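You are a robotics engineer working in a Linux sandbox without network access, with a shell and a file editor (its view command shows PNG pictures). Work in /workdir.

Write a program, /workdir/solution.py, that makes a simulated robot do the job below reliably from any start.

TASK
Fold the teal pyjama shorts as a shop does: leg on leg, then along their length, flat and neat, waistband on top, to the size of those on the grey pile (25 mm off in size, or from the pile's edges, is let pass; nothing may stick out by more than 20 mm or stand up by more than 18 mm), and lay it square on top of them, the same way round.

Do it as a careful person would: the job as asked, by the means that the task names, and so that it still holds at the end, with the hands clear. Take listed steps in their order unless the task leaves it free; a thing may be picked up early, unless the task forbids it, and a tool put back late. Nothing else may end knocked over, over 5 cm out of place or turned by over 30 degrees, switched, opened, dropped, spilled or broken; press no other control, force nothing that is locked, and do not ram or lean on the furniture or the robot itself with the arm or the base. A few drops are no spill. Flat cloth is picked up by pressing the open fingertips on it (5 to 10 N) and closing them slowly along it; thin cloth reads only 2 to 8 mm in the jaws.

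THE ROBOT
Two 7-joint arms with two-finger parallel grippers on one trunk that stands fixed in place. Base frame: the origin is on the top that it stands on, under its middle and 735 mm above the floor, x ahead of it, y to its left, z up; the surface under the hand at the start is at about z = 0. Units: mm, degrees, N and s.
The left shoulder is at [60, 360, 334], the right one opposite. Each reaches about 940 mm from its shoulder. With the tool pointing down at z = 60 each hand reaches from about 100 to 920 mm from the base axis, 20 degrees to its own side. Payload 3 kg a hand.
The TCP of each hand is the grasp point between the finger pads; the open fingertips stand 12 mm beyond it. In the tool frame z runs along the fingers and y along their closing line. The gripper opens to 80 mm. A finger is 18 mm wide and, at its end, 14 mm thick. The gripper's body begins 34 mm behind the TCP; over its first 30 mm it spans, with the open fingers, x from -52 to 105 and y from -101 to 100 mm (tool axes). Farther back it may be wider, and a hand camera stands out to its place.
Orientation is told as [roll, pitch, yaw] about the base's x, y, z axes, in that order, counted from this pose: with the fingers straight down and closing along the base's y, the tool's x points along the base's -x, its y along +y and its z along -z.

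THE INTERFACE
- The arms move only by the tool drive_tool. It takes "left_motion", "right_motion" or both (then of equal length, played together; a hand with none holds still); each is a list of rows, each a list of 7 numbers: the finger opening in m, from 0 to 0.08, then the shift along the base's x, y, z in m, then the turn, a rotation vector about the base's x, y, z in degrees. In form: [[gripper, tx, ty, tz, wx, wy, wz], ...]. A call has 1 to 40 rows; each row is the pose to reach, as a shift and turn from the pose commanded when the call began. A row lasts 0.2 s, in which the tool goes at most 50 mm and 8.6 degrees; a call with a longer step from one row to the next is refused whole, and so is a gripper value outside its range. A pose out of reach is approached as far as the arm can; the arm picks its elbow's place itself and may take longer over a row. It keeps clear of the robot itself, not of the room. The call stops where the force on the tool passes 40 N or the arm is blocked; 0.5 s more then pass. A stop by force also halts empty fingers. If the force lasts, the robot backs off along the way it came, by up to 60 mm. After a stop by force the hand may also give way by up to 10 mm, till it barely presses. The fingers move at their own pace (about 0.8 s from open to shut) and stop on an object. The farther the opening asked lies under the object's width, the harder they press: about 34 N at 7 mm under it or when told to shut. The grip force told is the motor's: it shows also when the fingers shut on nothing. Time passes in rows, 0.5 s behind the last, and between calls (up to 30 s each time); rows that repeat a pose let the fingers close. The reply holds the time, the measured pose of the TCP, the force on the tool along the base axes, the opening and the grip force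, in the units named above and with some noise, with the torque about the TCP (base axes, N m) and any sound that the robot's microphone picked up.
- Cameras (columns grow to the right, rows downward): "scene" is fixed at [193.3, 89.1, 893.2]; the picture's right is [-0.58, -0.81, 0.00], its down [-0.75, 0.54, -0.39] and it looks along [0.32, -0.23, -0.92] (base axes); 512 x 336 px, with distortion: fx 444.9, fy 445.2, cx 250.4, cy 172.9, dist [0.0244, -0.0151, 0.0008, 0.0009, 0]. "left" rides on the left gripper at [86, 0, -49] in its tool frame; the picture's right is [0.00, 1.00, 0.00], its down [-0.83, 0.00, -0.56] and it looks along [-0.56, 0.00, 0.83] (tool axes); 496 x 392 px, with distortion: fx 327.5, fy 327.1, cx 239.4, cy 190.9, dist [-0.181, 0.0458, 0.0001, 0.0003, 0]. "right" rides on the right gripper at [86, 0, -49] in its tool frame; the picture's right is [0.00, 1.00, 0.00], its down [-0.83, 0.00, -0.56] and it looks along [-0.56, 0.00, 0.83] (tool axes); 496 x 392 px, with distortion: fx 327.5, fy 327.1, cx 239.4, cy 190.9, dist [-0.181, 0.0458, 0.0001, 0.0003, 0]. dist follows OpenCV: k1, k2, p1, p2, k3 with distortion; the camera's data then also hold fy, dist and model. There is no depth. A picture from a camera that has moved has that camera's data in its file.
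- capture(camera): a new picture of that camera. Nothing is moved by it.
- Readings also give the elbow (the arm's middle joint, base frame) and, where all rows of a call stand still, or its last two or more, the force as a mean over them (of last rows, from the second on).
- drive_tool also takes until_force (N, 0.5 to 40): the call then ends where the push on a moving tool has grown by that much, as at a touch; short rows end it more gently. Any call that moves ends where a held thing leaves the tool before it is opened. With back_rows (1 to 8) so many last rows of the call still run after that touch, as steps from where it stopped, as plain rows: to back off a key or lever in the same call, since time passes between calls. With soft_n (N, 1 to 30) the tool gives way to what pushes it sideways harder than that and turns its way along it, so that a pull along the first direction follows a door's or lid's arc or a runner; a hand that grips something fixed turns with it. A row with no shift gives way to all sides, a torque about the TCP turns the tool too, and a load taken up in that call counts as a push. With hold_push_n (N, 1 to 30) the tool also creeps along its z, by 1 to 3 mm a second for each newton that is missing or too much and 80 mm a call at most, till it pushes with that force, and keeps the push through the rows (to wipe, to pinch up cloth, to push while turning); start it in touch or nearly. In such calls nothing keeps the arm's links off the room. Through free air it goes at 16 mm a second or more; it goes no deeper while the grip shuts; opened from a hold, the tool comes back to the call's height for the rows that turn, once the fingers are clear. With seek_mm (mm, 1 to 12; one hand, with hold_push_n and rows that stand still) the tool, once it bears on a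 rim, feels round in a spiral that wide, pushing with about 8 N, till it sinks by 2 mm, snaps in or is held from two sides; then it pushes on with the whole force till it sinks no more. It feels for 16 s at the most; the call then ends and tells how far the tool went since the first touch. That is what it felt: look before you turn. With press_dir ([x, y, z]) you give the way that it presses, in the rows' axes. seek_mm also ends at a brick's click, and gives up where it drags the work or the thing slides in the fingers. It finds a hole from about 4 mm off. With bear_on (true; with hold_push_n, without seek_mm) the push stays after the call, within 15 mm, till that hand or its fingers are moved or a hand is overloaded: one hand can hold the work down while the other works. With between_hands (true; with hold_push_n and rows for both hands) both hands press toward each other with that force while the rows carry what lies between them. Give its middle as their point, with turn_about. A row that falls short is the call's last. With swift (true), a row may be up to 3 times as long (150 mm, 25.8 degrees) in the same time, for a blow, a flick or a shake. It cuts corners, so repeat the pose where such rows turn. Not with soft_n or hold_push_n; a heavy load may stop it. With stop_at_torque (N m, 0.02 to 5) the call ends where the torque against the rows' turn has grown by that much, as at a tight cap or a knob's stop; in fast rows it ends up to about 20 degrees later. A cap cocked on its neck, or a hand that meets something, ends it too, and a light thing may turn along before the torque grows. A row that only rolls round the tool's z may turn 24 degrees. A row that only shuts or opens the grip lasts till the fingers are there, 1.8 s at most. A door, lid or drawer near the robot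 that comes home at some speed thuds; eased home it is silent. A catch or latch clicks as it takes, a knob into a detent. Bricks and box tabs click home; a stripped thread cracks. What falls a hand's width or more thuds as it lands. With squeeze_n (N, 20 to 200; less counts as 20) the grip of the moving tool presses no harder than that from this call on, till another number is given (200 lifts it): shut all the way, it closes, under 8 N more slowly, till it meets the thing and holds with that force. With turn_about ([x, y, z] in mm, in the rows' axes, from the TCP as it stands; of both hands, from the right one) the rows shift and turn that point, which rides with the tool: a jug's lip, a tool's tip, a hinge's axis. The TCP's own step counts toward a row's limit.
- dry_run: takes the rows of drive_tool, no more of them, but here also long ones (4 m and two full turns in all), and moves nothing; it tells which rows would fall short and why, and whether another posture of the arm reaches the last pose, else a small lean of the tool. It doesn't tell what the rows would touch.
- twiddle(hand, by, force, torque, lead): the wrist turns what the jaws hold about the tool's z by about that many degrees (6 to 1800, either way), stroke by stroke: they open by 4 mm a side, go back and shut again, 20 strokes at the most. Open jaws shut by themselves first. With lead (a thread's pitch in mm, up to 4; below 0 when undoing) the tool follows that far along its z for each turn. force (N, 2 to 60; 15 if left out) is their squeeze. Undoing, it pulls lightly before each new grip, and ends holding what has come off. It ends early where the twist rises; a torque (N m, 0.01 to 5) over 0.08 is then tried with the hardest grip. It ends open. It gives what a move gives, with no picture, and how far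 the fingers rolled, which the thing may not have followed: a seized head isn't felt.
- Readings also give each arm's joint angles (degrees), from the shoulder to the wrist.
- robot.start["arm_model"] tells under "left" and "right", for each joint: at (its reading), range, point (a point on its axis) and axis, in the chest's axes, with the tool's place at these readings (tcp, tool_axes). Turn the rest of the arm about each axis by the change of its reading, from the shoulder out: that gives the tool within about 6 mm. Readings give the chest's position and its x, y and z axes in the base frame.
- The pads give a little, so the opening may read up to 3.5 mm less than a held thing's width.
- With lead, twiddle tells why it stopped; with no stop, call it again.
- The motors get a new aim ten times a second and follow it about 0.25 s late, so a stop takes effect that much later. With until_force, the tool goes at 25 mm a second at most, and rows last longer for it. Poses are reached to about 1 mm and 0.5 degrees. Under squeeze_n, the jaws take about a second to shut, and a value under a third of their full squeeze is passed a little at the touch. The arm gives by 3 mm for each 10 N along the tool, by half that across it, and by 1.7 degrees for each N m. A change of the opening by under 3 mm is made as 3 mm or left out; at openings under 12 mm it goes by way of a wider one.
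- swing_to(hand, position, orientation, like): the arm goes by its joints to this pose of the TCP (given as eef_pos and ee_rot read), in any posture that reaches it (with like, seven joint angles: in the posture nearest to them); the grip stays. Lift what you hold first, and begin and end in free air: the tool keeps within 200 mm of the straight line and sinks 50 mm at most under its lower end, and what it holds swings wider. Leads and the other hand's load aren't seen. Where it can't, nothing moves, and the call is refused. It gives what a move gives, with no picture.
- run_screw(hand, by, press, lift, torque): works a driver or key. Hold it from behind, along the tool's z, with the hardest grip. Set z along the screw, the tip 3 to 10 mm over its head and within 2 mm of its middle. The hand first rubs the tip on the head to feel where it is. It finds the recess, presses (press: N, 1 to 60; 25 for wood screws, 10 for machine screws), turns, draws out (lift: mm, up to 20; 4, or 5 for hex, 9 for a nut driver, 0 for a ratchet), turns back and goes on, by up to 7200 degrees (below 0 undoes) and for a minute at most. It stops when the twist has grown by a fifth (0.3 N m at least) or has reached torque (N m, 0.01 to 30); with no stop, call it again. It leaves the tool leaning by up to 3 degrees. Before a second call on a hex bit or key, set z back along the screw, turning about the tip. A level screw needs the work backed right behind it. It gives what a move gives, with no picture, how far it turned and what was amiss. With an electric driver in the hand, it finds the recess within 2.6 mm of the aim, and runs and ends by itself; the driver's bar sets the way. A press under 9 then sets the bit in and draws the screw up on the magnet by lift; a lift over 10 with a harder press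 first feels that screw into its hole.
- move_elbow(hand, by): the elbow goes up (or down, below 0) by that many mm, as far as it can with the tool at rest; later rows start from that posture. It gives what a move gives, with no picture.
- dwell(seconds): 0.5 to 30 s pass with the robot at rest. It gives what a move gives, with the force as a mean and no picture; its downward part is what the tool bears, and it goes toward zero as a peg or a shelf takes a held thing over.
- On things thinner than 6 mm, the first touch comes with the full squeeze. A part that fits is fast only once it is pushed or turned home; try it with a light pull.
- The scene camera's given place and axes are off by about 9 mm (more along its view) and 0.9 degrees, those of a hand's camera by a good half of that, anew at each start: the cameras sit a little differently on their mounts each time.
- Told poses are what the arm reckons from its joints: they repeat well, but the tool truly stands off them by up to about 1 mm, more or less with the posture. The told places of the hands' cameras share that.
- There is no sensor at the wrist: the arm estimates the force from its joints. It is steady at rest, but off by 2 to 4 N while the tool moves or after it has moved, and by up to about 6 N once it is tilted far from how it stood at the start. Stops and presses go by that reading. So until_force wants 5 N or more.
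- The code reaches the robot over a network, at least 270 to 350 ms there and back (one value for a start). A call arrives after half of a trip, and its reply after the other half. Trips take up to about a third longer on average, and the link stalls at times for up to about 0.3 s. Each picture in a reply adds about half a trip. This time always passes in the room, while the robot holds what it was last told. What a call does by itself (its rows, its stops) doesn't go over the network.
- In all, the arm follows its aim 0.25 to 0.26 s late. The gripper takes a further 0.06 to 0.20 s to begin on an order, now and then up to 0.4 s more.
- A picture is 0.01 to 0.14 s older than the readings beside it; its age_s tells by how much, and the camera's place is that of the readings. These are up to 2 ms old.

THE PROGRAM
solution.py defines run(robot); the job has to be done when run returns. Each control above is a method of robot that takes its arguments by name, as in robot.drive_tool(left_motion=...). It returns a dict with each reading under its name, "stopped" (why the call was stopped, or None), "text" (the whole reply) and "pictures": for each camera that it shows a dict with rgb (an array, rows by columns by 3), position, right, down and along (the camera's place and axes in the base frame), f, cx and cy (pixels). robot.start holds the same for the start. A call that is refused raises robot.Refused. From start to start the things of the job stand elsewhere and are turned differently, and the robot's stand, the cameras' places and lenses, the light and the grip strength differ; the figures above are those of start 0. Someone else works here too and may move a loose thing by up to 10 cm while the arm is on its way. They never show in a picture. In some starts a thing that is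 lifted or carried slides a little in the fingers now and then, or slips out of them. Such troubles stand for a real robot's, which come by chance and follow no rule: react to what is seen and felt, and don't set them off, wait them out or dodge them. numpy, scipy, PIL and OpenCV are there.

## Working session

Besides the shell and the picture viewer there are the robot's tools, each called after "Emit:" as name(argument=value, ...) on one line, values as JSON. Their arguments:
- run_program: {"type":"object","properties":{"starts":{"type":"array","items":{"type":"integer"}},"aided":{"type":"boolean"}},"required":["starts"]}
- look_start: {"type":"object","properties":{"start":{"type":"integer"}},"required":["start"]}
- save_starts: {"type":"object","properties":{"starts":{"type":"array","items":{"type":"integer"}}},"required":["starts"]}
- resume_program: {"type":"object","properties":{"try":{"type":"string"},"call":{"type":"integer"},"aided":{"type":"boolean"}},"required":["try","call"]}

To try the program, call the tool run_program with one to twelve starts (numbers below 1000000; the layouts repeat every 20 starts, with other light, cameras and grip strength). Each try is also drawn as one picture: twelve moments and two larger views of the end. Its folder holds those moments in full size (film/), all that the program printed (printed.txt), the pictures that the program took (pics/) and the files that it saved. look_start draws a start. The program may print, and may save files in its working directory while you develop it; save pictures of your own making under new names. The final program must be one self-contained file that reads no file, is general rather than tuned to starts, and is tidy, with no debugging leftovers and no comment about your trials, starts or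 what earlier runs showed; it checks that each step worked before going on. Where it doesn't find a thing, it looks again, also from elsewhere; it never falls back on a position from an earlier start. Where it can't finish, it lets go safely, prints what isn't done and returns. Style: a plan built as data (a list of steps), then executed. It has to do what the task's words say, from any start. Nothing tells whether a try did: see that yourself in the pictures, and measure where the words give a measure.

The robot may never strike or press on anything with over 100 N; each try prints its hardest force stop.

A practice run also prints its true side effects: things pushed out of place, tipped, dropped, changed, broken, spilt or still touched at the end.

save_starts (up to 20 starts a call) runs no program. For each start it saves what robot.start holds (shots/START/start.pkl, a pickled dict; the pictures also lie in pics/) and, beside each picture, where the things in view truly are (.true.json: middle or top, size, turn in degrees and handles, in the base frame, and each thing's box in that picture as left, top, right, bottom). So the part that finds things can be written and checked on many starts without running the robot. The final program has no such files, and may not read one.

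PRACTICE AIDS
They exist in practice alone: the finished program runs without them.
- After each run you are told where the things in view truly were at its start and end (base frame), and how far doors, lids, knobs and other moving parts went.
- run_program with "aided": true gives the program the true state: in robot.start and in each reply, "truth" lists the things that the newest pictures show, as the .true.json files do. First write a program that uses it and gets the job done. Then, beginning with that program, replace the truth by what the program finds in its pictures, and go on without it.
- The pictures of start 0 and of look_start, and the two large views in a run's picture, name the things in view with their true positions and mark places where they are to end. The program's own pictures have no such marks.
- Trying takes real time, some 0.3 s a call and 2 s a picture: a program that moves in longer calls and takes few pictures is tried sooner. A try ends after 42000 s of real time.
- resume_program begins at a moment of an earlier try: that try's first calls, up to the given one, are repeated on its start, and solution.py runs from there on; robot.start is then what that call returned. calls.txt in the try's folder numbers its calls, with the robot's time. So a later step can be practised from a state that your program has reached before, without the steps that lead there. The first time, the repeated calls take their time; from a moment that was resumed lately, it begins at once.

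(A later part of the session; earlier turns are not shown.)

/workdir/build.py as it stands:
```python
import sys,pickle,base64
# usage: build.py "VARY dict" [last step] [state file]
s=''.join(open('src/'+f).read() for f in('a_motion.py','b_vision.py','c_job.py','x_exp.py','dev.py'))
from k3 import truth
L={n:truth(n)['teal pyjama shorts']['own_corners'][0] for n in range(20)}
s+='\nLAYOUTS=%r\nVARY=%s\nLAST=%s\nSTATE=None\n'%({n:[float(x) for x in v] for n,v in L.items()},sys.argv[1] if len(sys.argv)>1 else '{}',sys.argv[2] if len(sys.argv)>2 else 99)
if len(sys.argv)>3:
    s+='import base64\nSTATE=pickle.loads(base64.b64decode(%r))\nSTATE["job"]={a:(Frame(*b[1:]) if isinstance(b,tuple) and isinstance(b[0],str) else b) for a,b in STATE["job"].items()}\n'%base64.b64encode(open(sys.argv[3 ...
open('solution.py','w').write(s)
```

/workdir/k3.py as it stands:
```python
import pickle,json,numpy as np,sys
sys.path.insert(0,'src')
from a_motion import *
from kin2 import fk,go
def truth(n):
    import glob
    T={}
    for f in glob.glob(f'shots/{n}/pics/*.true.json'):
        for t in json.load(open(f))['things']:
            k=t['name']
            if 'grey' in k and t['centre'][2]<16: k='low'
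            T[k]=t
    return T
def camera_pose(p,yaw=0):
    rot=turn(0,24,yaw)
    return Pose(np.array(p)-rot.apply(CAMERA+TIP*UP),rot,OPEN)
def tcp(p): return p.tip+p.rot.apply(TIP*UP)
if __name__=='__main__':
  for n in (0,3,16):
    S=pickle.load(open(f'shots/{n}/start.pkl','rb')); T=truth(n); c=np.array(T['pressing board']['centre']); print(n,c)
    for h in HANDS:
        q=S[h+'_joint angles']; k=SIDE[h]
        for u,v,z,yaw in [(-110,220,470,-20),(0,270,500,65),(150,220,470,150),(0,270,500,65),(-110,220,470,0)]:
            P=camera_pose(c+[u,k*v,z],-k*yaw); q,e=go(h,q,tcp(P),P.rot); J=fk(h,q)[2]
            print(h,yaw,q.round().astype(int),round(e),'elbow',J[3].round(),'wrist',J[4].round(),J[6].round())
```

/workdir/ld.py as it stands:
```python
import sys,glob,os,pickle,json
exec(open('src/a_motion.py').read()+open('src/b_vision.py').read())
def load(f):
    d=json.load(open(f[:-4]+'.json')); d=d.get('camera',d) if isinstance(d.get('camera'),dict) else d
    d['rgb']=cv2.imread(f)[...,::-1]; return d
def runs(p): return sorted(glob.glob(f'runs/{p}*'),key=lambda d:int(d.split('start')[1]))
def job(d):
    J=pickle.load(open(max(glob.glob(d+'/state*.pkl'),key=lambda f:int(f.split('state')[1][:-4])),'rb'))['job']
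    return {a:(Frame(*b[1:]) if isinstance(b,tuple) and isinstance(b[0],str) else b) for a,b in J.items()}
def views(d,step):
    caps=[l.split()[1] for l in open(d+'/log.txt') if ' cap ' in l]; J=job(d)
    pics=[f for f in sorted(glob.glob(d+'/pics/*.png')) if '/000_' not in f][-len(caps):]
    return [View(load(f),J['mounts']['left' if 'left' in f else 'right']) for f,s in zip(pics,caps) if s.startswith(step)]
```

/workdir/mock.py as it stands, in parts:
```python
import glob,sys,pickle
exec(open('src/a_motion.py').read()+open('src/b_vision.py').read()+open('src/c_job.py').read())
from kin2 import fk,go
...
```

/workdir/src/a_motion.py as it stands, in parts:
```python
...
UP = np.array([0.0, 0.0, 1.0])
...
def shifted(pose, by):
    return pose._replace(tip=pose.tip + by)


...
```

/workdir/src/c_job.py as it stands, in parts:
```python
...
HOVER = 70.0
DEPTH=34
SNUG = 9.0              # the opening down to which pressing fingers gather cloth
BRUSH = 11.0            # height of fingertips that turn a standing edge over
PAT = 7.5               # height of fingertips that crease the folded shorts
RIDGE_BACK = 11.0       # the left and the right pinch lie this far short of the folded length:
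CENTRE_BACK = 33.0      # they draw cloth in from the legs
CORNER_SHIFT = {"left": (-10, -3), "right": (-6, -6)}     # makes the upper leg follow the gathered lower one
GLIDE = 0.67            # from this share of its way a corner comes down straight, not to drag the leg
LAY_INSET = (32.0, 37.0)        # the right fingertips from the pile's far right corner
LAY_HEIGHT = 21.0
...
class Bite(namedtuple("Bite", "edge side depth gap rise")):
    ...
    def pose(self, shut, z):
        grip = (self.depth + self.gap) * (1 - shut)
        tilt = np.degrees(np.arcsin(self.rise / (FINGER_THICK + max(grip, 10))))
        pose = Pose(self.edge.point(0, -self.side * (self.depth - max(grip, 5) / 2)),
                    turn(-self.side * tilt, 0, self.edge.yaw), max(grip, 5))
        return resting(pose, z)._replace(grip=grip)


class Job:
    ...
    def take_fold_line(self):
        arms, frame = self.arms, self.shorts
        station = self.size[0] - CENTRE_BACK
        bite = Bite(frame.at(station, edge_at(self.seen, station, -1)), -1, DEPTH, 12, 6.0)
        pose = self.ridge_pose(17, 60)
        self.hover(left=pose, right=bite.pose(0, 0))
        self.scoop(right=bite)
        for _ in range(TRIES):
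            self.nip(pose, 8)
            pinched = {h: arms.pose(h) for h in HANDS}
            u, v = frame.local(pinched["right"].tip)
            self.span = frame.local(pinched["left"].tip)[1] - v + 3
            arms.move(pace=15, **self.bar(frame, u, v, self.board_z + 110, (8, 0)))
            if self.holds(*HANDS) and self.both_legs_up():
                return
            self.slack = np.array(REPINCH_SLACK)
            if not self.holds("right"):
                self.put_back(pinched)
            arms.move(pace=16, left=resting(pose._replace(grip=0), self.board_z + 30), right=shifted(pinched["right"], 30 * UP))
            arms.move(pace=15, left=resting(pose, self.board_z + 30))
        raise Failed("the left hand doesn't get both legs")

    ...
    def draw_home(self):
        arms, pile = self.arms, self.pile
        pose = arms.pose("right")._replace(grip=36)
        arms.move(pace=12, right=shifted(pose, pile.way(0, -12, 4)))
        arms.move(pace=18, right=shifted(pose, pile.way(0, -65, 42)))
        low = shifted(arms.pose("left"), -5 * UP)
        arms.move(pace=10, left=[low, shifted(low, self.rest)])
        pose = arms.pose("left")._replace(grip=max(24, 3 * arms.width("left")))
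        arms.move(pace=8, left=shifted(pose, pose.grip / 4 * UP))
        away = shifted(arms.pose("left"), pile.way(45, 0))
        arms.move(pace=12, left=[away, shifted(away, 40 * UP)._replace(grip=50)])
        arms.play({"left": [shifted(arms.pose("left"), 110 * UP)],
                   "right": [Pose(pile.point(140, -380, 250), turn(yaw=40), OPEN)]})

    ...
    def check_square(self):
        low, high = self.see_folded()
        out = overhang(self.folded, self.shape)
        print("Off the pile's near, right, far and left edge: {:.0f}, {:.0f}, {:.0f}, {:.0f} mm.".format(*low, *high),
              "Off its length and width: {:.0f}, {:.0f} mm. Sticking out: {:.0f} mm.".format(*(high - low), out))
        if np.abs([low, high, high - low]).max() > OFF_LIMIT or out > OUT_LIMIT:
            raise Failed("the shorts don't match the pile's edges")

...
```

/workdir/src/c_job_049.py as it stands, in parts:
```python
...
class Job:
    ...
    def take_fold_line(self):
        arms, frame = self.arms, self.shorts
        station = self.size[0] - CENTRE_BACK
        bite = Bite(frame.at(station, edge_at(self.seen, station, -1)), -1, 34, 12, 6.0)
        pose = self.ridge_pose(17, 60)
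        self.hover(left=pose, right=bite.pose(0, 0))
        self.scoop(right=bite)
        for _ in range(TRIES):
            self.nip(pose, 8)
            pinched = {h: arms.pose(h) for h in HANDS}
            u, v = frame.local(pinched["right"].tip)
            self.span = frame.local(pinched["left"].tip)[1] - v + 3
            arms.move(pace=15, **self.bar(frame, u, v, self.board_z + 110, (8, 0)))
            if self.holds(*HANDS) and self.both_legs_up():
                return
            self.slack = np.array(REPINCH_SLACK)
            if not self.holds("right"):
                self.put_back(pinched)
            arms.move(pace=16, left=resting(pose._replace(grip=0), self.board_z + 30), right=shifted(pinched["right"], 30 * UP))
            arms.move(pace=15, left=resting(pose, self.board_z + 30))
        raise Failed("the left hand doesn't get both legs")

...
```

Emit:
run_program(starts=[63,68,69,76,82,84,85,86,87,93,97,99], aided=true)

```text
start 63: the program ran to its end; ended at 342 s after 191 calls; force stops 0; side effects: none; picture: runs/054_start63/film.png
truly, at the start (base frame, mm): teal pyjama shorts middle [416.0, -34.0, 10.0], its own corners (two of the hem, then the upper outer ends) [[656.0, -350.0, 13.0], [652.0, 284.0, 13.0], [173.0, 163.0, 14.0], [176.0, -231.0, 18.0]], the middle of its top edge [174.0, -36.0, 9.0], 100% lying open; pressing board middle [414.0, -34.0, 4.0], turned 90.0 degrees; folded grey shorts middle [467.0, 507.0, 24.0], turned 98.0 degrees; folded grey shorts middle [473.0, 504.0, 8.0], turned 96.0 degrees
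truly, at the end (base frame, mm): teal pyjama shorts middle [486.0, 495.0, 40.0], its own corners (two of the hem, then the upper outer ends) [[411.0, 647.0, 34.0], [390.0, 660.0, 33.0], [329.0, 531.0, 35.0], [336.0, 526.0, 48.0]], the middle of its top edge [359.0, 335.0, 38.0], 32% lying open; pressing board middle [414.0, -34.0, 4.0], turned 90.0 degrees; folded grey shorts middle [467.0, 507.0, 24.0], turned 98.0 degrees; folded grey shorts middle [473.0, 504.0, 8.0], turned 96.0 degrees
The highest place stands up by 11 mm.
Off the pile's near, right, far and left edge: 5, 8, 9, 7 mm. Off its length and width: 4, -1 mm. Sticking out: 11 mm.

start 68: the program ran to its end; ended at 357 s after 207 calls; force stops 0; side effects: none; picture: runs/054_start68/film.png
truly, at the start (base frame, mm): teal pyjama shorts middle [431.0, -106.0, 10.0], its own corners (two of the hem, then the upper outer ends) [[663.0, -428.0, 13.0], [676.0, 206.0, 13.0], [194.0, 97.0, 14.0], [187.0, -296.0, 18.0]], the middle of its top edge [190.0, -102.0, 9.0], 100% lying open; pressing board middle [430.0, -106.0, 4.0], turned 89.0 degrees; folded grey shorts middle [518.0, 451.0, 24.0], turned 89.0 degrees
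truly, at the end (base frame, mm): teal pyjama shorts middle [532.0, 442.0, 40.0], its own corners (two of the hem, then the upper outer ends) [[485.0, 610.0, 31.0], [473.0, 623.0, 35.0], [387.0, 511.0, 34.0], [387.0, 497.0, 47.0]], the middle of its top edge [376.0, 312.0, 36.0], 32% lying open; pressing board middle [430.0, -106.0, 4.0], turned 89.0 degrees; folded grey shorts middle [518.0, 451.0, 24.0], turned 89.0 degrees; folded grey shorts middle [526.0, 450.0, 8.0], turned 86.0 degrees
The highest place stands up by 13 mm.
Off the pile's near, right, far and left edge: -1, 12, 6, 17 mm. Off its length and width: 7, 5 mm. Sticking out: 18 mm.

start 69: the program ran to its end; ended at 331 s after 192 calls; force stops 0; side effects: none; picture: runs/054_start69/film.png
truly, at the start (base frame, mm): teal pyjama shorts middle [437.0, -50.0, 10.0], its own corners (two of the hem, then the upper outer ends) [[679.0, -364.0, 13.0], [671.0, 270.0, 13.0], [193.0, 146.0, 14.0], [199.0, -248.0, 18.0]], the middle of its top edge [195.0, -53.0, 9.0], 100% lying open; folded grey shorts middle [502.0, 503.0, 24.0], turned 98.0 degrees; folded grey shorts middle [508.0, 500.0, 8.0], turned 96.0 degrees; pressing board middle [435.0, -50.0, 4.0], turned 91.0 degrees
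truly, at the end (base frame, mm): teal pyjama shorts middle [521.0, 489.0, 41.0], its own corners (two of the hem, then the upper outer ends) [[449.0, 629.0, 33.0], [426.0, 659.0, 31.0], [366.0, 535.0, 32.0], [368.0, 516.0, 46.0]], the middle of its top edge [393.0, 339.0, 35.0], 32% lying open; pressing board middle [435.0, -50.0, 4.0], turned 91.0 degrees; folded grey shorts middle [513.0, 512.0, 24.0], turned 96.0 degrees; folded grey shorts middle [513.0, 505.0, 8.0], turned 95.0 degrees
The highest place stands up by 9 mm.
Off the pile's near, right, far and left edge: 3, 7, 9, 9 mm. Off its length and width: 6, 1 mm. Sticking out: 16 mm.

start 76: the program ran to its end; ended at 322 s after 189 calls; force stops 0; side effects: none; picture: runs/054_start76/film.png
truly, at the start (base frame, mm): teal pyjama shorts middle [453.0, -169.0, 10.0], its own corners (two of the hem, then the upper outer ends) [[705.0, -476.0, 13.0], [677.0, 158.0, 13.0], [203.0, 18.0, 14.0], [221.0, -375.0, 18.0]], the middle of its top edge [212.0, -180.0, 9.0], 100% lying open; pressing board middle [451.0, -169.0, 4.0], turned 93.0 degrees
truly, at the end (base frame, mm): teal pyjama shorts middle [474.0, 394.0, 40.0], its own corners (two of the hem, then the upper outer ends) [[431.0, 565.0, 31.0], [415.0, 577.0, 27.0], [332.0, 468.0, 36.0], [329.0, 456.0, 48.0]], the middle of its top edge [316.0, 270.0, 36.0], 32% lying open; pressing board middle [451.0, -169.0, 4.0], turned 93.0 degrees; folded grey shorts middle [456.0, 402.0, 24.0], turned 86.0 degrees; folded grey shorts middle [464.0, 397.0, 8.0], turned 83.0 degrees
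The highest place stands up by 14 mm.
Off the pile's near, right, far and left edge: 4, 13, 7, 14 mm. Off its length and width: 3, 1 mm. Sticking out: 17 mm.

start 82: the program ran to its end; ended at 333 s after 190 calls; force stops 0; side effects: none; picture: runs/054_start82/film.png
truly, at the start (base frame, mm): teal pyjama shorts middle [444.0, -61.0, 10.0], its own corners (two of the hem, then the upper outer ends) [[706.0, -359.0, 13.0], [656.0, 274.0, 13.0], [188.0, 118.0, 14.0], [219.0, -274.0, 18.0]], the middle of its top edge [203.0, -80.0, 9.0], 100% lying open; pressing board middle [442.0, -61.0, 4.0], turned 94.0 degrees; folded grey shorts middle [494.0, 517.0, 24.0], turned 98.0 degrees; folded grey shorts middle [501.0, 514.0, 8.0], turned 95.0 degrees
truly, at the end (base frame, mm): teal pyjama shorts middle [508.0, 517.0, 40.0], its own corners (two of the hem, then the upper outer ends) [[452.0, 660.0, 34.0], [423.0, 688.0, 14.0], [356.0, 561.0, 34.0], [361.0, 547.0, 47.0]], the middle of its top edge [376.0, 363.0, 34.0], 32% lying open; pressing board middle [442.0, -61.0, 4.0], turned 94.0 degrees; folded grey shorts middle [494.0, 517.0, 24.0], turned 98.0 degrees; folded grey shorts middle [501.0, 514.0, 8.0], turned 95.0 degrees
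The highest place stands up by 7 mm.
Off the pile's near, right, far and left edge: 1, 16, 9, 22 mm. Off its length and width: 8, 6 mm. Sticking out: 23 mm.

start 84: the program ran to its end; ended at 343 s after 189 calls; force stops 0; side effects: none; picture: runs/054_start84/film.png
truly, at the start (base frame, mm): teal pyjama shorts middle [428.0, -50.0, 10.0], its own corners (two of the hem, then the upper outer ends) [[658.0, -372.0, 13.0], [673.0, 262.0, 13.0], [191.0, 154.0, 14.0], [182.0, -239.0, 18.0]], the middle of its top edge [186.0, -44.0, 9.0], 100% lying open; pressing board middle [426.0, -50.0, 4.0], turned 89.0 degrees; folded grey shorts middle [517.0, 492.0, 24.0], turned 89.0 degrees; folded grey shorts middle [526.0, 491.0, 8.0], turned 86.0 degrees
truly, at the end (base frame, mm): teal pyjama shorts middle [532.0, 473.0, 41.0], its own corners (two of the hem, then the upper outer ends) [[467.0, 621.0, 33.0], [460.0, 655.0, 26.0], [386.0, 545.0, 35.0], [389.0, 513.0, 47.0]], the middle of its top edge [383.0, 346.0, 34.0], 31% lying open; pressing board middle [426.0, -50.0, 4.0], turned 89.0 degrees; folded grey shorts middle [517.0, 492.0, 24.0], turned 89.0 degrees; folded grey shorts middle [526.0, 491.0, 8.0], turned 86.0 degrees
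The highest place stands up by 8 mm.
Off the pile's near, right, far and left edge: 3, 1, 3, 3 mm. Off its length and width: 0, 2 mm. Sticking out: 14 mm.

start 85: the program ran to its end; ended at 339 s after 190 calls; force stops 0; side effects: none; picture: runs/054_start85/film.png
truly, at the start (base frame, mm): teal pyjama shorts middle [468.0, -31.0, 10.0], its own corners (two of the hem, then the upper outer ends) [[708.0, -347.0, 13.0], [704.0, 287.0, 13.0], [226.0, 166.0, 14.0], [228.0, -227.0, 18.0]], the middle of its top edge [226.0, -32.0, 9.0], 100% lying open; pressing board middle [466.0, -31.0, 4.0], turned 90.0 degrees; folded grey shorts middle [514.0, 519.0, 24.0], turned 94.0 degrees; folded grey shorts middle [521.0, 519.0, 8.0], turned 92.0 degrees
truly, at the end (base frame, mm): teal pyjama shorts middle [529.0, 504.0, 40.0], its own corners (two of the hem, then the upper outer ends) [[452.0, 657.0, 34.0], [448.0, 685.0, 25.0], [380.0, 558.0, 34.0], [390.0, 546.0, 48.0]], the middle of its top edge [397.0, 361.0, 36.0], 32% lying open; pressing board middle [466.0, -31.0, 4.0], turned 90.0 degrees; folded grey shorts middle [514.0, 519.0, 24.0], turned 94.0 degrees; folded grey shorts middle [521.0, 519.0, 8.0], turned 92.0 degrees
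The highest place stands up by 13 mm.
Off the pile's near, right, far and left edge: 5, 7, 5, 11 mm. Off its length and width: -1, 4 mm. Sticking out: 16 mm.

start 86: the program ran to its end; ended at 323 s after 184 calls; force stops 0; side effects: none; picture: runs/054_start86/film.png
truly, at the start (base frame, mm): teal pyjama shorts middle [462.0, -20.0, 10.0], its own corners (two of the hem, then the upper outer ends) [[700.0, -337.0, 13.0], [700.0, 297.0, 13.0], [220.0, 178.0, 14.0], [221.0, -215.0, 18.0]], the middle of its top edge [220.0, -20.0, 9.0], 100% lying open; pressing board middle [460.0, -20.0, 4.0], turned 90.0 degrees; folded grey shorts middle [496.0, 523.0, 24.0], turned 89.0 degrees; folded grey shorts middle [504.0, 523.0, 8.0], turned 87.0 degrees
truly, at the end (base frame, mm): teal pyjama shorts middle [508.0, 520.0, 41.0], its own corners (two of the hem, then the upper outer ends) [[457.0, 670.0, 33.0], [449.0, 702.0, 18.0], [374.0, 597.0, 34.0], [366.0, 573.0, 49.0]], the middle of its top edge [358.0, 398.0, 33.0], 31% lying open; pressing board middle [460.0, -20.0, 4.0], turned 90.0 degrees; folded grey shorts middle [496.0, 523.0, 24.0], turned 89.0 degrees; folded grey shorts middle [504.0, 523.0, 8.0], turned 87.0 degrees
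The highest place stands up by 7 mm.
Off the pile's near, right, far and left edge: 1, 12, 1, 17 mm. Off its length and width: -0, 5 mm. Sticking out: 30 mm.

start 87: the program ran to its end; ended at 326 s after 185 calls; force stops 1, the hardest at 40 N; side effects: none; picture: runs/054_start87/film.png
truly, at the start (base frame, mm): teal pyjama shorts middle [422.0, -32.0, 10.0], its own corners (two of the hem, then the upper outer ends) [[659.0, -350.0, 13.0], [662.0, 285.0, 13.0], [182.0, 168.0, 14.0], [181.0, -226.0, 18.0]], the middle of its top edge [181.0, -31.0, 9.0], 100% lying open; pressing board middle [421.0, -32.0, 4.0], turned 90.0 degrees; folded grey shorts middle [493.0, 493.0, 24.0], turned 91.0 degrees; folded grey shorts middle [501.0, 496.0, 8.0], turned 89.0 degrees
truly, at the end (base frame, mm): teal pyjama shorts middle [507.0, 489.0, 40.0], its own corners (two of the hem, then the upper outer ends) [[449.0, 651.0, 30.0], [438.0, 667.0, 36.0], [360.0, 548.0, 33.0], [363.0, 543.0, 49.0]], the middle of its top edge [360.0, 349.0, 37.0], 32% lying open; pressing board middle [421.0, -32.0, 4.0], turned 90.0 degrees; folded grey shorts middle [493.0, 493.0, 24.0], turned 91.0 degrees; folded grey shorts middle [501.0, 496.0, 8.0], turned 89.0 degrees
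The highest place stands up by 12 mm.
Off the pile's near, right, far and left edge: 0, 17, 8, 20 mm. Off its length and width: 8, 3 mm. Sticking out: 20 mm.

start 93: the program ran to its end; ended at 371 s after 210 calls; force stops 1, the hardest at 40 N; side effects: none; picture: runs/054_start93/film.png
truly, at the start (base frame, mm): teal pyjama shorts middle [444.0, -90.0, 10.0], its own corners (two of the hem, then the upper outer ends) [[706.0, -388.0, 13.0], [658.0, 245.0, 13.0], [189.0, 90.0, 14.0], [219.0, -302.0, 18.0]], the middle of its top edge [203.0, -108.0, 9.0], 100% lying open; pressing board middle [443.0, -90.0, 4.0], turned 94.0 degrees; folded grey shorts middle [458.0, 459.0, 24.0], turned 95.0 degrees; folded grey shorts middle [465.0, 458.0, 8.0], turned 93.0 degrees
truly, at the end (base frame, mm): teal pyjama shorts middle [485.0, 449.0, 41.0], its own corners (two of the hem, then the upper outer ends) [[413.0, 601.0, 34.0], [378.0, 592.0, 42.0], [325.0, 496.0, 35.0], [328.0, 482.0, 49.0]], the middle of its top edge [345.0, 299.0, 38.0], 31% lying open; pressing board middle [443.0, -90.0, 4.0], turned 94.0 degrees; folded grey shorts middle [458.0, 459.0, 24.0], turned 95.0 degrees; folded grey shorts middle [465.0, 458.0, 8.0], turned 93.0 degrees
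The highest place stands up by 13 mm.
Off the pile's near, right, far and left edge: 5, 10, 14, -7 mm. Off its length and width: 9, -17 mm. Sticking out: 15 mm.

start 97: the program ran to its end; ended at 364 s after 213 calls; force stops 0; side effects: none; picture: runs/054_start97/film.png
truly, at the start (base frame, mm): teal pyjama shorts middle [453.0, -67.0, 10.0], its own corners (two of the hem, then the upper outer ends) [[672.0, -398.0, 13.0], [708.0, 236.0, 13.0], [223.0, 145.0, 14.0], [201.0, -248.0, 18.0]], the middle of its top edge [211.0, -54.0, 9.0], 100% lying open; pressing board middle [451.0, -67.0, 4.0], turned 87.0 degrees; folded grey shorts middle [490.0, 498.0, 24.0], turned 100.0 degrees; folded grey shorts middle [496.0, 494.0, 8.0], turned 97.0 degrees
truly, at the end (base frame, mm): teal pyjama shorts middle [509.0, 483.0, 41.0], its own corners (two of the hem, then the upper outer ends) [[430.0, 625.0, 34.0], [404.0, 651.0, 29.0], [354.0, 521.0, 34.0], [358.0, 501.0, 47.0]], the middle of its top edge [388.0, 324.0, 36.0], 32% lying open; pressing board middle [451.0, -67.0, 4.0], turned 87.0 degrees; folded grey shorts middle [490.0, 498.0, 24.0], turned 100.0 degrees; folded grey shorts middle [496.0, 494.0, 8.0], turned 97.0 degrees
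The highest place stands up by 14 mm.
Off the pile's near, right, far and left edge: 6, 1, 6, 8 mm. Off its length and width: 1, 6 mm. Sticking out: 15 mm.

start 99: the program ran to its end; ended at 333 s after 187 calls; force stops 0; side effects: none; picture: runs/054_start99/film.png
truly, at the start (base frame, mm): teal pyjama shorts middle [446.0, -43.0, 10.0], its own corners (two of the hem, then the upper outer ends) [[691.0, -355.0, 13.0], [677.0, 279.0, 13.0], [201.0, 150.0, 14.0], [210.0, -243.0, 18.0]], the middle of its top edge [205.0, -48.0, 9.0], 100% lying open; pressing board middle [444.0, -43.0, 4.0], turned 91.0 degrees; folded grey shorts middle [465.0, 494.0, 24.0], turned 84.0 degrees; folded grey shorts middle [472.0, 488.0, 8.0], turned 82.0 degrees
truly, at the end (base frame, mm): teal pyjama shorts middle [483.0, 476.0, 40.0], its own corners (two of the hem, then the upper outer ends) [[442.0, 653.0, 34.0], [418.0, 644.0, 36.0], [339.0, 553.0, 34.0], [339.0, 549.0, 49.0]], the middle of its top edge [315.0, 358.0, 42.0], 32% lying open; pressing board middle [444.0, -43.0, 4.0], turned 91.0 degrees; folded grey shorts middle [465.0, 494.0, 24.0], turned 84.0 degrees; folded grey shorts middle [472.0, 488.0, 8.0], turned 82.0 degrees
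The highest place stands up by 7 mm.
Off the pile's near, right, far and left edge: 1, 8, 9, 1 mm. Off its length and width: 8, -7 mm. Sticking out: 12 mm.
```

```bash
cd /workdir && cat > o.sh <<'E'
cd /workdir; for d in $(ls -dv runs/$1_*); do echo "${d#*start} $(cat $d/out.txt | tr -d '\n' | sed -E "s/REACH [0-9]+ ([a-z_]+) ?(left|right) hand row [0-9]+ \([^;]*;[^a-z]*short by [0-9.]*/R:\1/g; s/EXC check_square.*//; s/nip [0-9.]+ sc [0-9. ]+//; s/half [0-9]+//" | cut -c1-330)"; done
E
bash o.sh 054; grep -E ' lay|draw|check_laid' runs/054_start69/log.txt | cut -c1-150; Z=.62 python3 fin.py 054
```

```text
63 {'CREASE': 1}  461,315 448,323 13,206 -5,183 a0.48  sc 6.0 nip 5.0 up take 103 5.0 3.5 D32 peak 58 u264/60 c 101,307 82,322 4,203 11,197 n 8,4
68 {'DEPTH': 26}  464,315 450,325 13,205 -6,178 a0.48  sc 4.9 nip 11.2 up take 95 6.0 3.4 D32 peak 63 u252/65 peak 61 u253/62 c 99,316 86,329 4,214 5,200 n 1,15
69 {'CREASE': 1}  466,303 452,324 11,203 -5,172 a0.48  sc 4.6 nip 5.1 up take 102 5.1 4.1 D48 peak 57 u242/58 c 100,291 82,323 6,208 6,189 n 7,10
76 {'DEPTH': 26}  464,312 450,322 14,207 -9,181 a0.48  sc 3.5 nip 5.5 up take 100 5.2 3.0 D32 peak 61 u262/63 c 99,318 82,328 9,213 7,200 n 10,14
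82 {'DEPTH': 26} R:fold_legs  467,299 451,323 14,206 -5,172 a0.49  sc 2.6 nip 5.9 up take 99 5.0 2.6 D48 peak 55 u258/56 c 114,308 89,340 6,222 10,208 n 1,23 
84 {'CREASE': 1} R:fold_legs  465,303 451,325 14,207 -6,174 a0.48  sc 4.6 nip 4.8 up take 101 4.6 4.0 D32 peak 55 u245/55 c 82,286 74,319 4,207 8,175 n 8,8
85 {'CREASE': 1}  468,312 449,326 12,205 -5,177 a0.48  sc 9.2 nip 4.8 up take 100 4.8 8.5 D48 peak 60 u254/62 c 82,301 79,329 5,206 15,193 n 12,8
86 {'DEPTH': 26} R:fold_legs  464,300 452,325 13,208 -5,173 a0.49  sc 2.2 nip 4.3 up take 95 4.0 2.2 D32 peak 55 u230/60 c 95,305 86,337 14,229 7,205 n 5,30 
87 {'DEPTH': 26}  466,307 451,323 13,206 -6,176 a0.48  sc 2.4 nip 10.8 up take 96 6.3 2.4 D32 peak 58 u254/59 c 97,317 86,333 7,215 10,210 n 4,16 
93 {'DEPTH': 26}  463,319 449,323 13,206 -7,184 a0.48  sc 6.7 nip 5.3 up take 98 5.3 3.9 D32 peak 62 u214/63 peak 61 u234/61 c 104,305 68,299 8,208 10,194 n 12,10
97 {'CREASE': 1}  458,307 452,321 14,207 -7,172 a0.47  hv10 sc 8.8 nip 6.3 up take 100 6.1 7.0 D40 peak 62 u260/61 peak 61 u259/60 c 99,295 78,324 7,204 8,184 n 9,4
99 {'CREASE': 1}  463,326 446,324 14,206 -7,184 a0.48  sc 5.8 nip 5.5 up take 100 5.5 3.8 D32 peak 54 u265/53 c 98,315 75,304 7,205 8,201 n 5,8
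108 lay drive_tool t 207.6  | l 296 558 317.9 r -0 0 -83 f -1 -2 -1 w 5.1 e 376 | r 323 317 319.2 r 38 -25 8 f 0 1 -2 w 4.1 e -181
109 lay dwell t 209.5  | l 296 558 317.8 r -0 0 -83 f -1 -2 -1 w 5.1 e 376 | r 324 316 319.3 r 38 -25 8 f 1 1 -2 w 4.1 e -181
110 lay drive_tool t 215.3  | l 585 594 62.8 r -30 0 -83 f -4 -3 -0 w 5.1 e 389 | r 591 351 62.1 r 38 -25 7 f -1 0 -1 w 4.1 e -105
111 draw_home drive_tool t 216.7  | l 585 594 62.9 r -30 0 -83 f -4 -3 -0 w 5.1 e 389 | r 593 339 65.3 r 38 -25 7 f -1 0 -1 w 35.9 e -111
112 draw_home drive_tool t 218.4  | l 585 594 62.9 r -30 0 -83 f -4 -3 -1 w 5.1 e 389 | r 600 286 103.9 r 38 -25 7 f -0 -1 -2 w 35.9 e -143
113 draw_home drive_tool t 220.4  | l 615 631 57.8 r -30 -0 -83 f -4 -3 1 w 5.1 e 415 | r 600 286 104.5 r 38 -25 7 f -0 -0 -2 w 35.9 e -143
114 draw_home drive_tool t 221.9  | l 616 632 64.0 r -30 0 -83 f -2 -0 0 w 24.3 e 415 | r 600 286 104.4 r 38 -25 7 f -0 -0 -2 w 35.9 e -143
115 draw_home drive_tool t 224.3  | l 660 638 103.7 r -30 0 -83 f 1 -2 -1 w 50.2 e 433 | r 600 286 104.2 r 38 -25 7 f -1 -0 -2 w 35.9 e -143
116 draw_home drive_tool t 226.7  | l 660 638 213.6 r -30 0 -83 f -1 -2 -1 w 50.2 e 432 | r 575 -31 261.9 r 0 -0 40 f -0 1 -1 w 79.9 e -274
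118 check_laid drive_tool t 229.9  | l 562 500 480.6 r 0 24 0 f -0 -2 -2 w 79.9 e 357 | r 575 -31 261.9 r 0 -0 40 f 1 1 -1 w 79.9 e -273
119 check_laid cap left 447,629,33 426,659,32 366,536,32 367,519,49 top 78.0
```

View /workdir/pics/m.png

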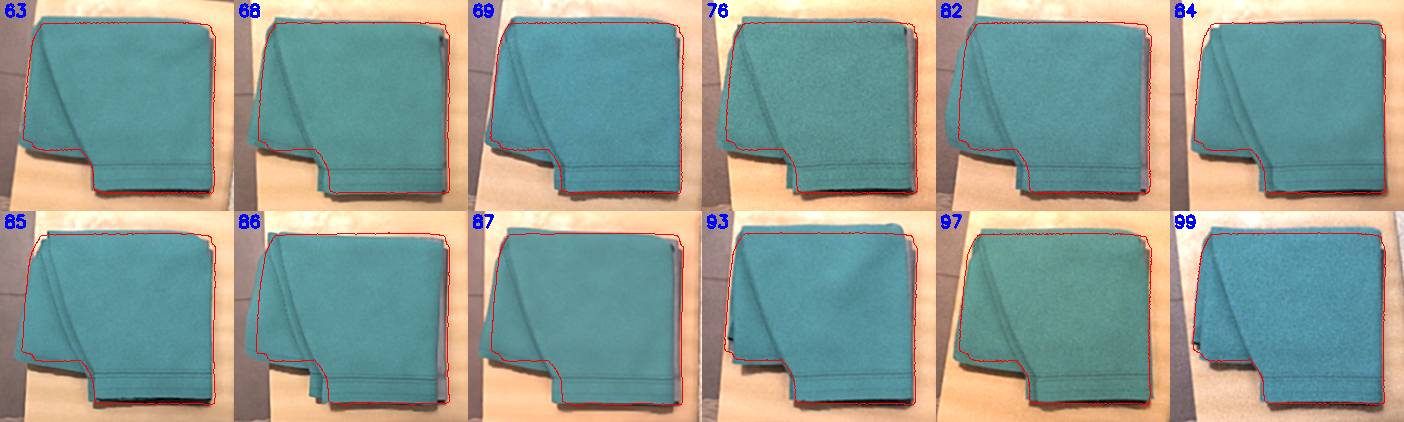

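```bash
cd /workdir && cat > rep.py <<'E'
def edit(f,*pairs):
    s=open('src/'+f).read()
    for a,b in pairs:
        assert s.count(a)==1,a
        s=s.replace(a,b)
    open('src/'+f,'w').write(s)
E
python3 - <<'E'
from rep import edit
edit('c_job.py',('-1, DEPTH, 12, 6.0)','-1, 34, 12, 6.0)'),('DEPTH=34\n',''),
('RIDGE_BACK = 11.0 ','RIDGE_BACK = 10.0 '),('CENTRE_BACK = 33.0','CENTRE_BACK = 29.0'),
('LAY_INSET = (32.0, 37.0)','LAY_INSET = (32.0, 35.0)'),
('{"left": (-10, -3), "right": (-6, -6)}','{"left": (-6, 7), "right": (-6, -6)}'),
('low = shifted(arms.pose("left"), -5 * UP)','low = shifted(arms.pose("left"), -2 * UP)'),
('pose.grip / 4 * UP','pose.grip / 6 * UP'))
E
python3 build.py "{**{k:dict(CREASE=1) for k in (2,8,13,16)},**{k:dict(CENTRE_BACK=24,LAY_INSET=(30,35)) for k in (3,5,17,6)}}" && python3 mock.py "[3]" | tail -1
```

```text
check_square    | l err 0 ey 658 lim j2 14 j6 97
```

Emit:
run_program(starts=[63,68,69,76,82,84,85,86,87,93,97,99], aided=true)

```text
start 63: the program ran to its end; ended at 324 s after 187 calls; force stops 1, the hardest at 40 N; side effects: none; picture: runs/055_start63/film.png
truly, at the start (base frame, mm): teal pyjama shorts middle [416.0, -34.0, 10.0], its own corners (two of the hem, then the upper outer ends) [[656.0, -350.0, 13.0], [652.0, 284.0, 13.0], [173.0, 163.0, 14.0], [176.0, -231.0, 18.0]], the middle of its top edge [174.0, -36.0, 9.0], 100% lying open; pressing board middle [414.0, -34.0, 4.0], turned 90.0 degrees; folded grey shorts middle [467.0, 507.0, 24.0], turned 98.0 degrees; folded grey shorts middle [473.0, 504.0, 8.0], turned 96.0 degrees
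truly, at the end (base frame, mm): teal pyjama shorts middle [482.0, 490.0, 40.0], its own corners (two of the hem, then the upper outer ends) [[412.0, 658.0, 37.0], [387.0, 653.0, 37.0], [326.0, 524.0, 33.0], [332.0, 528.0, 48.0]], the middle of its top edge [358.0, 333.0, 40.0], 32% lying open; pressing board middle [414.0, -34.0, 4.0], turned 90.0 degrees; folded grey shorts middle [472.0, 509.0, 24.0], turned 97.0 degrees; folded grey shorts middle [474.0, 505.0, 8.0], turned 96.0 degrees
The highest place stands up by 7 mm.
Off the pile's near, right, far and left edge: 2, 5, 10, 4 mm. Off its length and width: 8, -1 mm. Sticking out: 13 mm.

start 68: the program ran to its end; ended at 359 s after 200 calls; force stops 0; side effects: none; picture: runs/055_start68/film.png
truly, at the start (base frame, mm): teal pyjama shorts middle [431.0, -106.0, 10.0], its own corners (two of the hem, then the upper outer ends) [[663.0, -428.0, 13.0], [676.0, 206.0, 13.0], [194.0, 97.0, 14.0], [187.0, -296.0, 18.0]], the middle of its top edge [190.0, -102.0, 9.0], 100% lying open; pressing board middle [430.0, -106.0, 4.0], turned 89.0 degrees; folded grey shorts middle [518.0, 451.0, 24.0], turned 89.0 degrees
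truly, at the end (base frame, mm): teal pyjama shorts middle [513.0, 431.0, 40.0], its own corners (two of the hem, then the upper outer ends) [[538.0, 588.0, 33.0], [438.0, 611.0, 24.0], [357.0, 485.0, 12.0], [360.0, 484.0, 38.0]], the middle of its top edge [355.0, 290.0, 36.0], 35% lying open; pressing board middle [430.0, -106.0, 4.0], turned 89.0 degrees; folded grey shorts middle [518.0, 451.0, 24.0], turned 89.0 degrees; folded grey shorts middle [526.0, 450.0, 8.0], turned 86.0 degrees
The highest place stands up by 10 mm.
Off the pile's near, right, far and left edge: -23, -4, 4, -0 mm. Off its length and width: 26, 4 mm. Sticking out: 42 mm.

start 69: the program ran to its end; ended at 313 s after 182 calls; force stops 0; side effects: none; picture: runs/055_start69/film.png
truly, at the start (base frame, mm): teal pyjama shorts middle [437.0, -50.0, 10.0], its own corners (two of the hem, then the upper outer ends) [[679.0, -364.0, 13.0], [671.0, 270.0, 13.0], [193.0, 146.0, 14.0], [199.0, -248.0, 18.0]], the middle of its top edge [195.0, -53.0, 9.0], 100% lying open; folded grey shorts middle [502.0, 503.0, 24.0], turned 98.0 degrees; folded grey shorts middle [508.0, 500.0, 8.0], turned 96.0 degrees; pressing board middle [435.0, -50.0, 4.0], turned 91.0 degrees
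truly, at the end (base frame, mm): teal pyjama shorts middle [527.0, 485.0, 40.0], its own corners (two of the hem, then the upper outer ends) [[446.0, 634.0, 33.0], [424.0, 639.0, 43.0], [367.0, 522.0, 34.0], [369.0, 522.0, 48.0]], the middle of its top edge [394.0, 328.0, 42.0], 32% lying open; pressing board middle [435.0, -50.0, 4.0], turned 91.0 degrees; folded grey shorts middle [502.0, 503.0, 24.0], turned 98.0 degrees; folded grey shorts middle [508.0, 500.0, 8.0], turned 96.0 degrees
The highest place stands up by 9 mm.
Off the pile's near, right, far and left edge: 3, 4, 13, -8 mm. Off its length and width: 10, -11 mm. Sticking out: 14 mm.

start 76: the program ran to its end; ended at 353 s after 200 calls; force stops 0; side effects: none; picture: runs/055_start76/film.png
truly, at the start (base frame, mm): teal pyjama shorts middle [453.0, -169.0, 10.0], its own corners (two of the hem, then the upper outer ends) [[705.0, -476.0, 13.0], [677.0, 158.0, 13.0], [203.0, 18.0, 14.0], [221.0, -375.0, 18.0]], the middle of its top edge [212.0, -180.0, 9.0], 100% lying open; pressing board middle [451.0, -169.0, 4.0], turned 93.0 degrees
truly, at the end (base frame, mm): teal pyjama shorts middle [475.0, 382.0, 41.0], its own corners (two of the hem, then the upper outer ends) [[427.0, 537.0, 34.0], [420.0, 567.0, 36.0], [329.0, 455.0, 35.0], [328.0, 442.0, 48.0]], the middle of its top edge [313.0, 256.0, 38.0], 32% lying open; pressing board middle [451.0, -169.0, 4.0], turned 93.0 degrees; folded grey shorts middle [456.0, 402.0, 24.0], turned 86.0 degrees; folded grey shorts middle [464.0, 397.0, 8.0], turned 83.0 degrees
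The highest place stands up by 12 mm.
Off the pile's near, right, far and left edge: 3, 1, 7, 6 mm. Off its length and width: 4, 5 mm. Sticking out: 8 mm.

start 82: the program ran to its end; ended at 421 s after 242 calls; force stops 0; side effects: none; picture: runs/055_start82/film.png
truly, at the start (base frame, mm): teal pyjama shorts middle [444.0, -61.0, 10.0], its own corners (two of the hem, then the upper outer ends) [[706.0, -359.0, 13.0], [656.0, 274.0, 13.0], [188.0, 118.0, 14.0], [219.0, -274.0, 18.0]], the middle of its top edge [203.0, -80.0, 9.0], 100% lying open; pressing board middle [442.0, -61.0, 4.0], turned 94.0 degrees; folded grey shorts middle [494.0, 517.0, 24.0], turned 98.0 degrees; folded grey shorts middle [501.0, 514.0, 8.0], turned 95.0 degrees
truly, at the end (base frame, mm): teal pyjama shorts middle [516.0, 501.0, 40.0], its own corners (two of the hem, then the upper outer ends) [[438.0, 649.0, 33.0], [415.0, 670.0, 30.0], [362.0, 543.0, 35.0], [368.0, 528.0, 48.0]], the middle of its top edge [389.0, 346.0, 38.0], 32% lying open; pressing board middle [442.0, -61.0, 4.0], turned 94.0 degrees; folded grey shorts middle [494.0, 517.0, 24.0], turned 98.0 degrees; folded grey shorts middle [501.0, 514.0, 8.0], turned 95.0 degrees
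The highest place stands up by 14 mm.
Off the pile's near, right, far and left edge: 7, 2, 10, 5 mm. Off its length and width: 3, 3 mm. Sticking out: 12 mm.

start 84: the program ran to its end; ended at 313 s after 184 calls; force stops 0; side effects: none; picture: runs/055_start84/film.png
truly, at the start (base frame, mm): teal pyjama shorts middle [428.0, -50.0, 10.0], its own corners (two of the hem, then the upper outer ends) [[658.0, -372.0, 13.0], [673.0, 262.0, 13.0], [191.0, 154.0, 14.0], [182.0, -239.0, 18.0]], the middle of its top edge [186.0, -44.0, 9.0], 100% lying open; pressing board middle [426.0, -50.0, 4.0], turned 89.0 degrees; folded grey shorts middle [517.0, 492.0, 24.0], turned 89.0 degrees; folded grey shorts middle [526.0, 491.0, 8.0], turned 86.0 degrees
truly, at the end (base frame, mm): teal pyjama shorts middle [532.0, 473.0, 40.0], its own corners (two of the hem, then the upper outer ends) [[480.0, 631.0, 33.0], [458.0, 650.0, 40.0], [376.0, 538.0, 34.0], [387.0, 541.0, 46.0]], the middle of its top edge [374.0, 345.0, 42.0], 32% lying open; pressing board middle [426.0, -50.0, 4.0], turned 89.0 degrees; folded grey shorts middle [517.0, 492.0, 24.0], turned 89.0 degrees; folded grey shorts middle [526.0, 491.0, 8.0], turned 86.0 degrees
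The highest place stands up by 5 mm.
Off the pile's near, right, far and left edge: -5, 6, 10, 2 mm. Off its length and width: 15, -5 mm. Sticking out: 13 mm.

start 85: the program ran to its end; ended at 374 s after 232 calls; force stops 0; side effects: none; picture: runs/055_start85/film.png
truly, at the start (base frame, mm): teal pyjama shorts middle [468.0, -31.0, 10.0], its own corners (two of the hem, then the upper outer ends) [[708.0, -347.0, 13.0], [704.0, 287.0, 13.0], [226.0, 166.0, 14.0], [228.0, -227.0, 18.0]], the middle of its top edge [226.0, -32.0, 9.0], 100% lying open; pressing board middle [466.0, -31.0, 4.0], turned 90.0 degrees; folded grey shorts middle [514.0, 519.0, 24.0], turned 94.0 degrees; folded grey shorts middle [521.0, 519.0, 8.0], turned 92.0 degrees
truly, at the end (base frame, mm): teal pyjama shorts middle [536.0, 500.0, 40.0], its own corners (two of the hem, then the upper outer ends) [[456.0, 640.0, 33.0], [445.0, 666.0, 31.0], [381.0, 550.0, 35.0], [392.0, 561.0, 46.0]], the middle of its top edge [394.0, 363.0, 46.0], 31% lying open; pressing board middle [466.0, -31.0, 4.0], turned 90.0 degrees; folded grey shorts middle [514.0, 519.0, 24.0], turned 94.0 degrees; folded grey shorts middle [521.0, 519.0, 8.0], turned 92.0 degrees
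The highest place stands up by 15 mm.
Off the pile's near, right, far and left edge: 3, 8, 11, -4 mm. Off its length and width: 8, -12 mm. Sticking out: 11 mm.

start 86: the program ran to its end; ended at 317 s after 183 calls; force stops 0; side effects: none; picture: runs/055_start86/film.png
truly, at the start (base frame, mm): teal pyjama shorts middle [462.0, -20.0, 10.0], its own corners (two of the hem, then the upper outer ends) [[700.0, -337.0, 13.0], [700.0, 297.0, 13.0], [220.0, 178.0, 14.0], [221.0, -215.0, 18.0]], the middle of its top edge [220.0, -20.0, 9.0], 100% lying open; pressing board middle [460.0, -20.0, 4.0], turned 90.0 degrees; folded grey shorts middle [496.0, 523.0, 24.0], turned 89.0 degrees; folded grey shorts middle [504.0, 523.0, 8.0], turned 87.0 degrees
truly, at the end (base frame, mm): teal pyjama shorts middle [513.0, 505.0, 40.0], its own corners (two of the hem, then the upper outer ends) [[442.0, 671.0, 33.0], [435.0, 676.0, 46.0], [370.0, 568.0, 35.0], [372.0, 564.0, 49.0]], the middle of its top edge [369.0, 370.0, 39.0], 31% lying open; pressing board middle [460.0, -20.0, 4.0], turned 90.0 degrees; folded grey shorts middle [496.0, 523.0, 24.0], turned 89.0 degrees; folded grey shorts middle [504.0, 523.0, 8.0], turned 87.0 degrees
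The highest place stands up by 6 mm.
Off the pile's near, right, far and left edge: 8, 6, 5, -3 mm. Off its length and width: -3, -9 mm. Sticking out: 14 mm.

start 87: the program ran to its end; ended at 359 s after 208 calls; force stops 1, the hardest at 40 N; side effects: none; picture: runs/055_start87/film.png
truly, at the start (base frame, mm): teal pyjama shorts middle [422.0, -32.0, 10.0], its own corners (two of the hem, then the upper outer ends) [[659.0, -350.0, 13.0], [662.0, 285.0, 13.0], [182.0, 168.0, 14.0], [181.0, -226.0, 18.0]], the middle of its top edge [181.0, -31.0, 9.0], 100% lying open; pressing board middle [421.0, -32.0, 4.0], turned 90.0 degrees; folded grey shorts middle [493.0, 493.0, 24.0], turned 91.0 degrees; folded grey shorts middle [501.0, 496.0, 8.0], turned 89.0 degrees
truly, at the end (base frame, mm): teal pyjama shorts middle [511.0, 477.0, 40.0], its own corners (two of the hem, then the upper outer ends) [[451.0, 628.0, 34.0], [450.0, 656.0, 41.0], [359.0, 536.0, 33.0], [363.0, 533.0, 48.0]], the middle of its top edge [360.0, 338.0, 41.0], 32% lying open; pressing board middle [421.0, -32.0, 4.0], turned 90.0 degrees; folded grey shorts middle [493.0, 493.0, 24.0], turned 91.0 degrees; folded grey shorts middle [501.0, 496.0, 8.0], turned 89.0 degrees
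The highest place stands up by 14 mm.
Off the pile's near, right, far and left edge: 0, 7, 8, 9 mm. Off its length and width: 8, 2 mm. Sticking out: 10 mm.

start 93: the program ran to its end; ended at 338 s after 194 calls; force stops 0; side effects: none; picture: runs/055_start93/film.png
truly, at the start (base frame, mm): teal pyjama shorts middle [444.0, -90.0, 10.0], its own corners (two of the hem, then the upper outer ends) [[706.0, -388.0, 13.0], [658.0, 245.0, 13.0], [189.0, 90.0, 14.0], [219.0, -302.0, 18.0]], the middle of its top edge [203.0, -108.0, 9.0], 100% lying open; pressing board middle [443.0, -90.0, 4.0], turned 94.0 degrees; folded grey shorts middle [458.0, 459.0, 24.0], turned 95.0 degrees; folded grey shorts middle [465.0, 458.0, 8.0], turned 93.0 degrees
truly, at the end (base frame, mm): teal pyjama shorts middle [476.0, 446.0, 40.0], its own corners (two of the hem, then the upper outer ends) [[408.0, 614.0, 34.0], [384.0, 607.0, 37.0], [324.0, 493.0, 35.0], [324.0, 490.0, 47.0]], the middle of its top edge [338.0, 296.0, 40.0], 32% lying open; pressing board middle [443.0, -90.0, 4.0], turned 94.0 degrees; folded grey shorts middle [458.0, 459.0, 24.0], turned 95.0 degrees; folded grey shorts middle [465.0, 458.0, 8.0], turned 93.0 degrees
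The highest place stands up by 3 mm.
Off the pile's near, right, far and left edge: -0, 9, 9, 6 mm. Off its length and width: 9, -3 mm. Sticking out: 10 mm.

start 97: the program ran to its end; ended at 323 s after 182 calls; force stops 1, the hardest at 40 N; side effects: none; picture: runs/055_start97/film.png
truly, at the start (base frame, mm): teal pyjama shorts middle [453.0, -67.0, 10.0], its own corners (two of the hem, then the upper outer ends) [[672.0, -398.0, 13.0], [708.0, 236.0, 13.0], [223.0, 145.0, 14.0], [201.0, -248.0, 18.0]], the middle of its top edge [211.0, -54.0, 9.0], 100% lying open; pressing board middle [451.0, -67.0, 4.0], turned 87.0 degrees; folded grey shorts middle [490.0, 498.0, 24.0], turned 100.0 degrees; folded grey shorts middle [496.0, 494.0, 8.0], turned 97.0 degrees
truly, at the end (base frame, mm): teal pyjama shorts middle [514.0, 480.0, 40.0], its own corners (two of the hem, then the upper outer ends) [[428.0, 623.0, 34.0], [405.0, 633.0, 36.0], [355.0, 515.0, 34.0], [355.0, 514.0, 47.0]], the middle of its top edge [387.0, 321.0, 42.0], 32% lying open; pressing board middle [451.0, -67.0, 4.0], turned 87.0 degrees; folded grey shorts middle [490.0, 498.0, 24.0], turned 100.0 degrees; folded grey shorts middle [496.0, 494.0, 8.0], turned 97.0 degrees
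The highest place stands up by 5 mm.
Off the pile's near, right, far and left edge: 4, 5, 13, -9 mm. Off its length and width: 10, -14 mm. Sticking out: 14 mm.

start 99: the program ran to its end; ended at 320 s after 181 calls; force stops 0; side effects: none; picture: runs/055_start99/film.png
truly, at the start (base frame, mm): teal pyjama shorts middle [446.0, -43.0, 10.0], its own corners (two of the hem, then the upper outer ends) [[691.0, -355.0, 13.0], [677.0, 279.0, 13.0], [201.0, 150.0, 14.0], [210.0, -243.0, 18.0]], the middle of its top edge [205.0, -48.0, 9.0], 100% lying open; pressing board middle [444.0, -43.0, 4.0], turned 91.0 degrees; folded grey shorts middle [465.0, 494.0, 24.0], turned 84.0 degrees; folded grey shorts middle [472.0, 488.0, 8.0], turned 82.0 degrees
truly, at the end (base frame, mm): teal pyjama shorts middle [480.0, 474.0, 40.0], its own corners (two of the hem, then the upper outer ends) [[422.0, 624.0, 33.0], [416.0, 651.0, 28.0], [340.0, 557.0, 34.0], [346.0, 552.0, 50.0]], the middle of its top edge [314.0, 362.0, 41.0], 32% lying open; pressing board middle [444.0, -43.0, 4.0], turned 91.0 degrees; folded grey shorts middle [465.0, 494.0, 24.0], turned 84.0 degrees; folded grey shorts middle [472.0, 488.0, 8.0], turned 82.0 degrees
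The highest place stands up by 13 mm.
Off the pile's near, right, far and left edge: 0, 6, 9, -5 mm. Off its length and width: 9, -11 mm. Sticking out: 12 mm.
```

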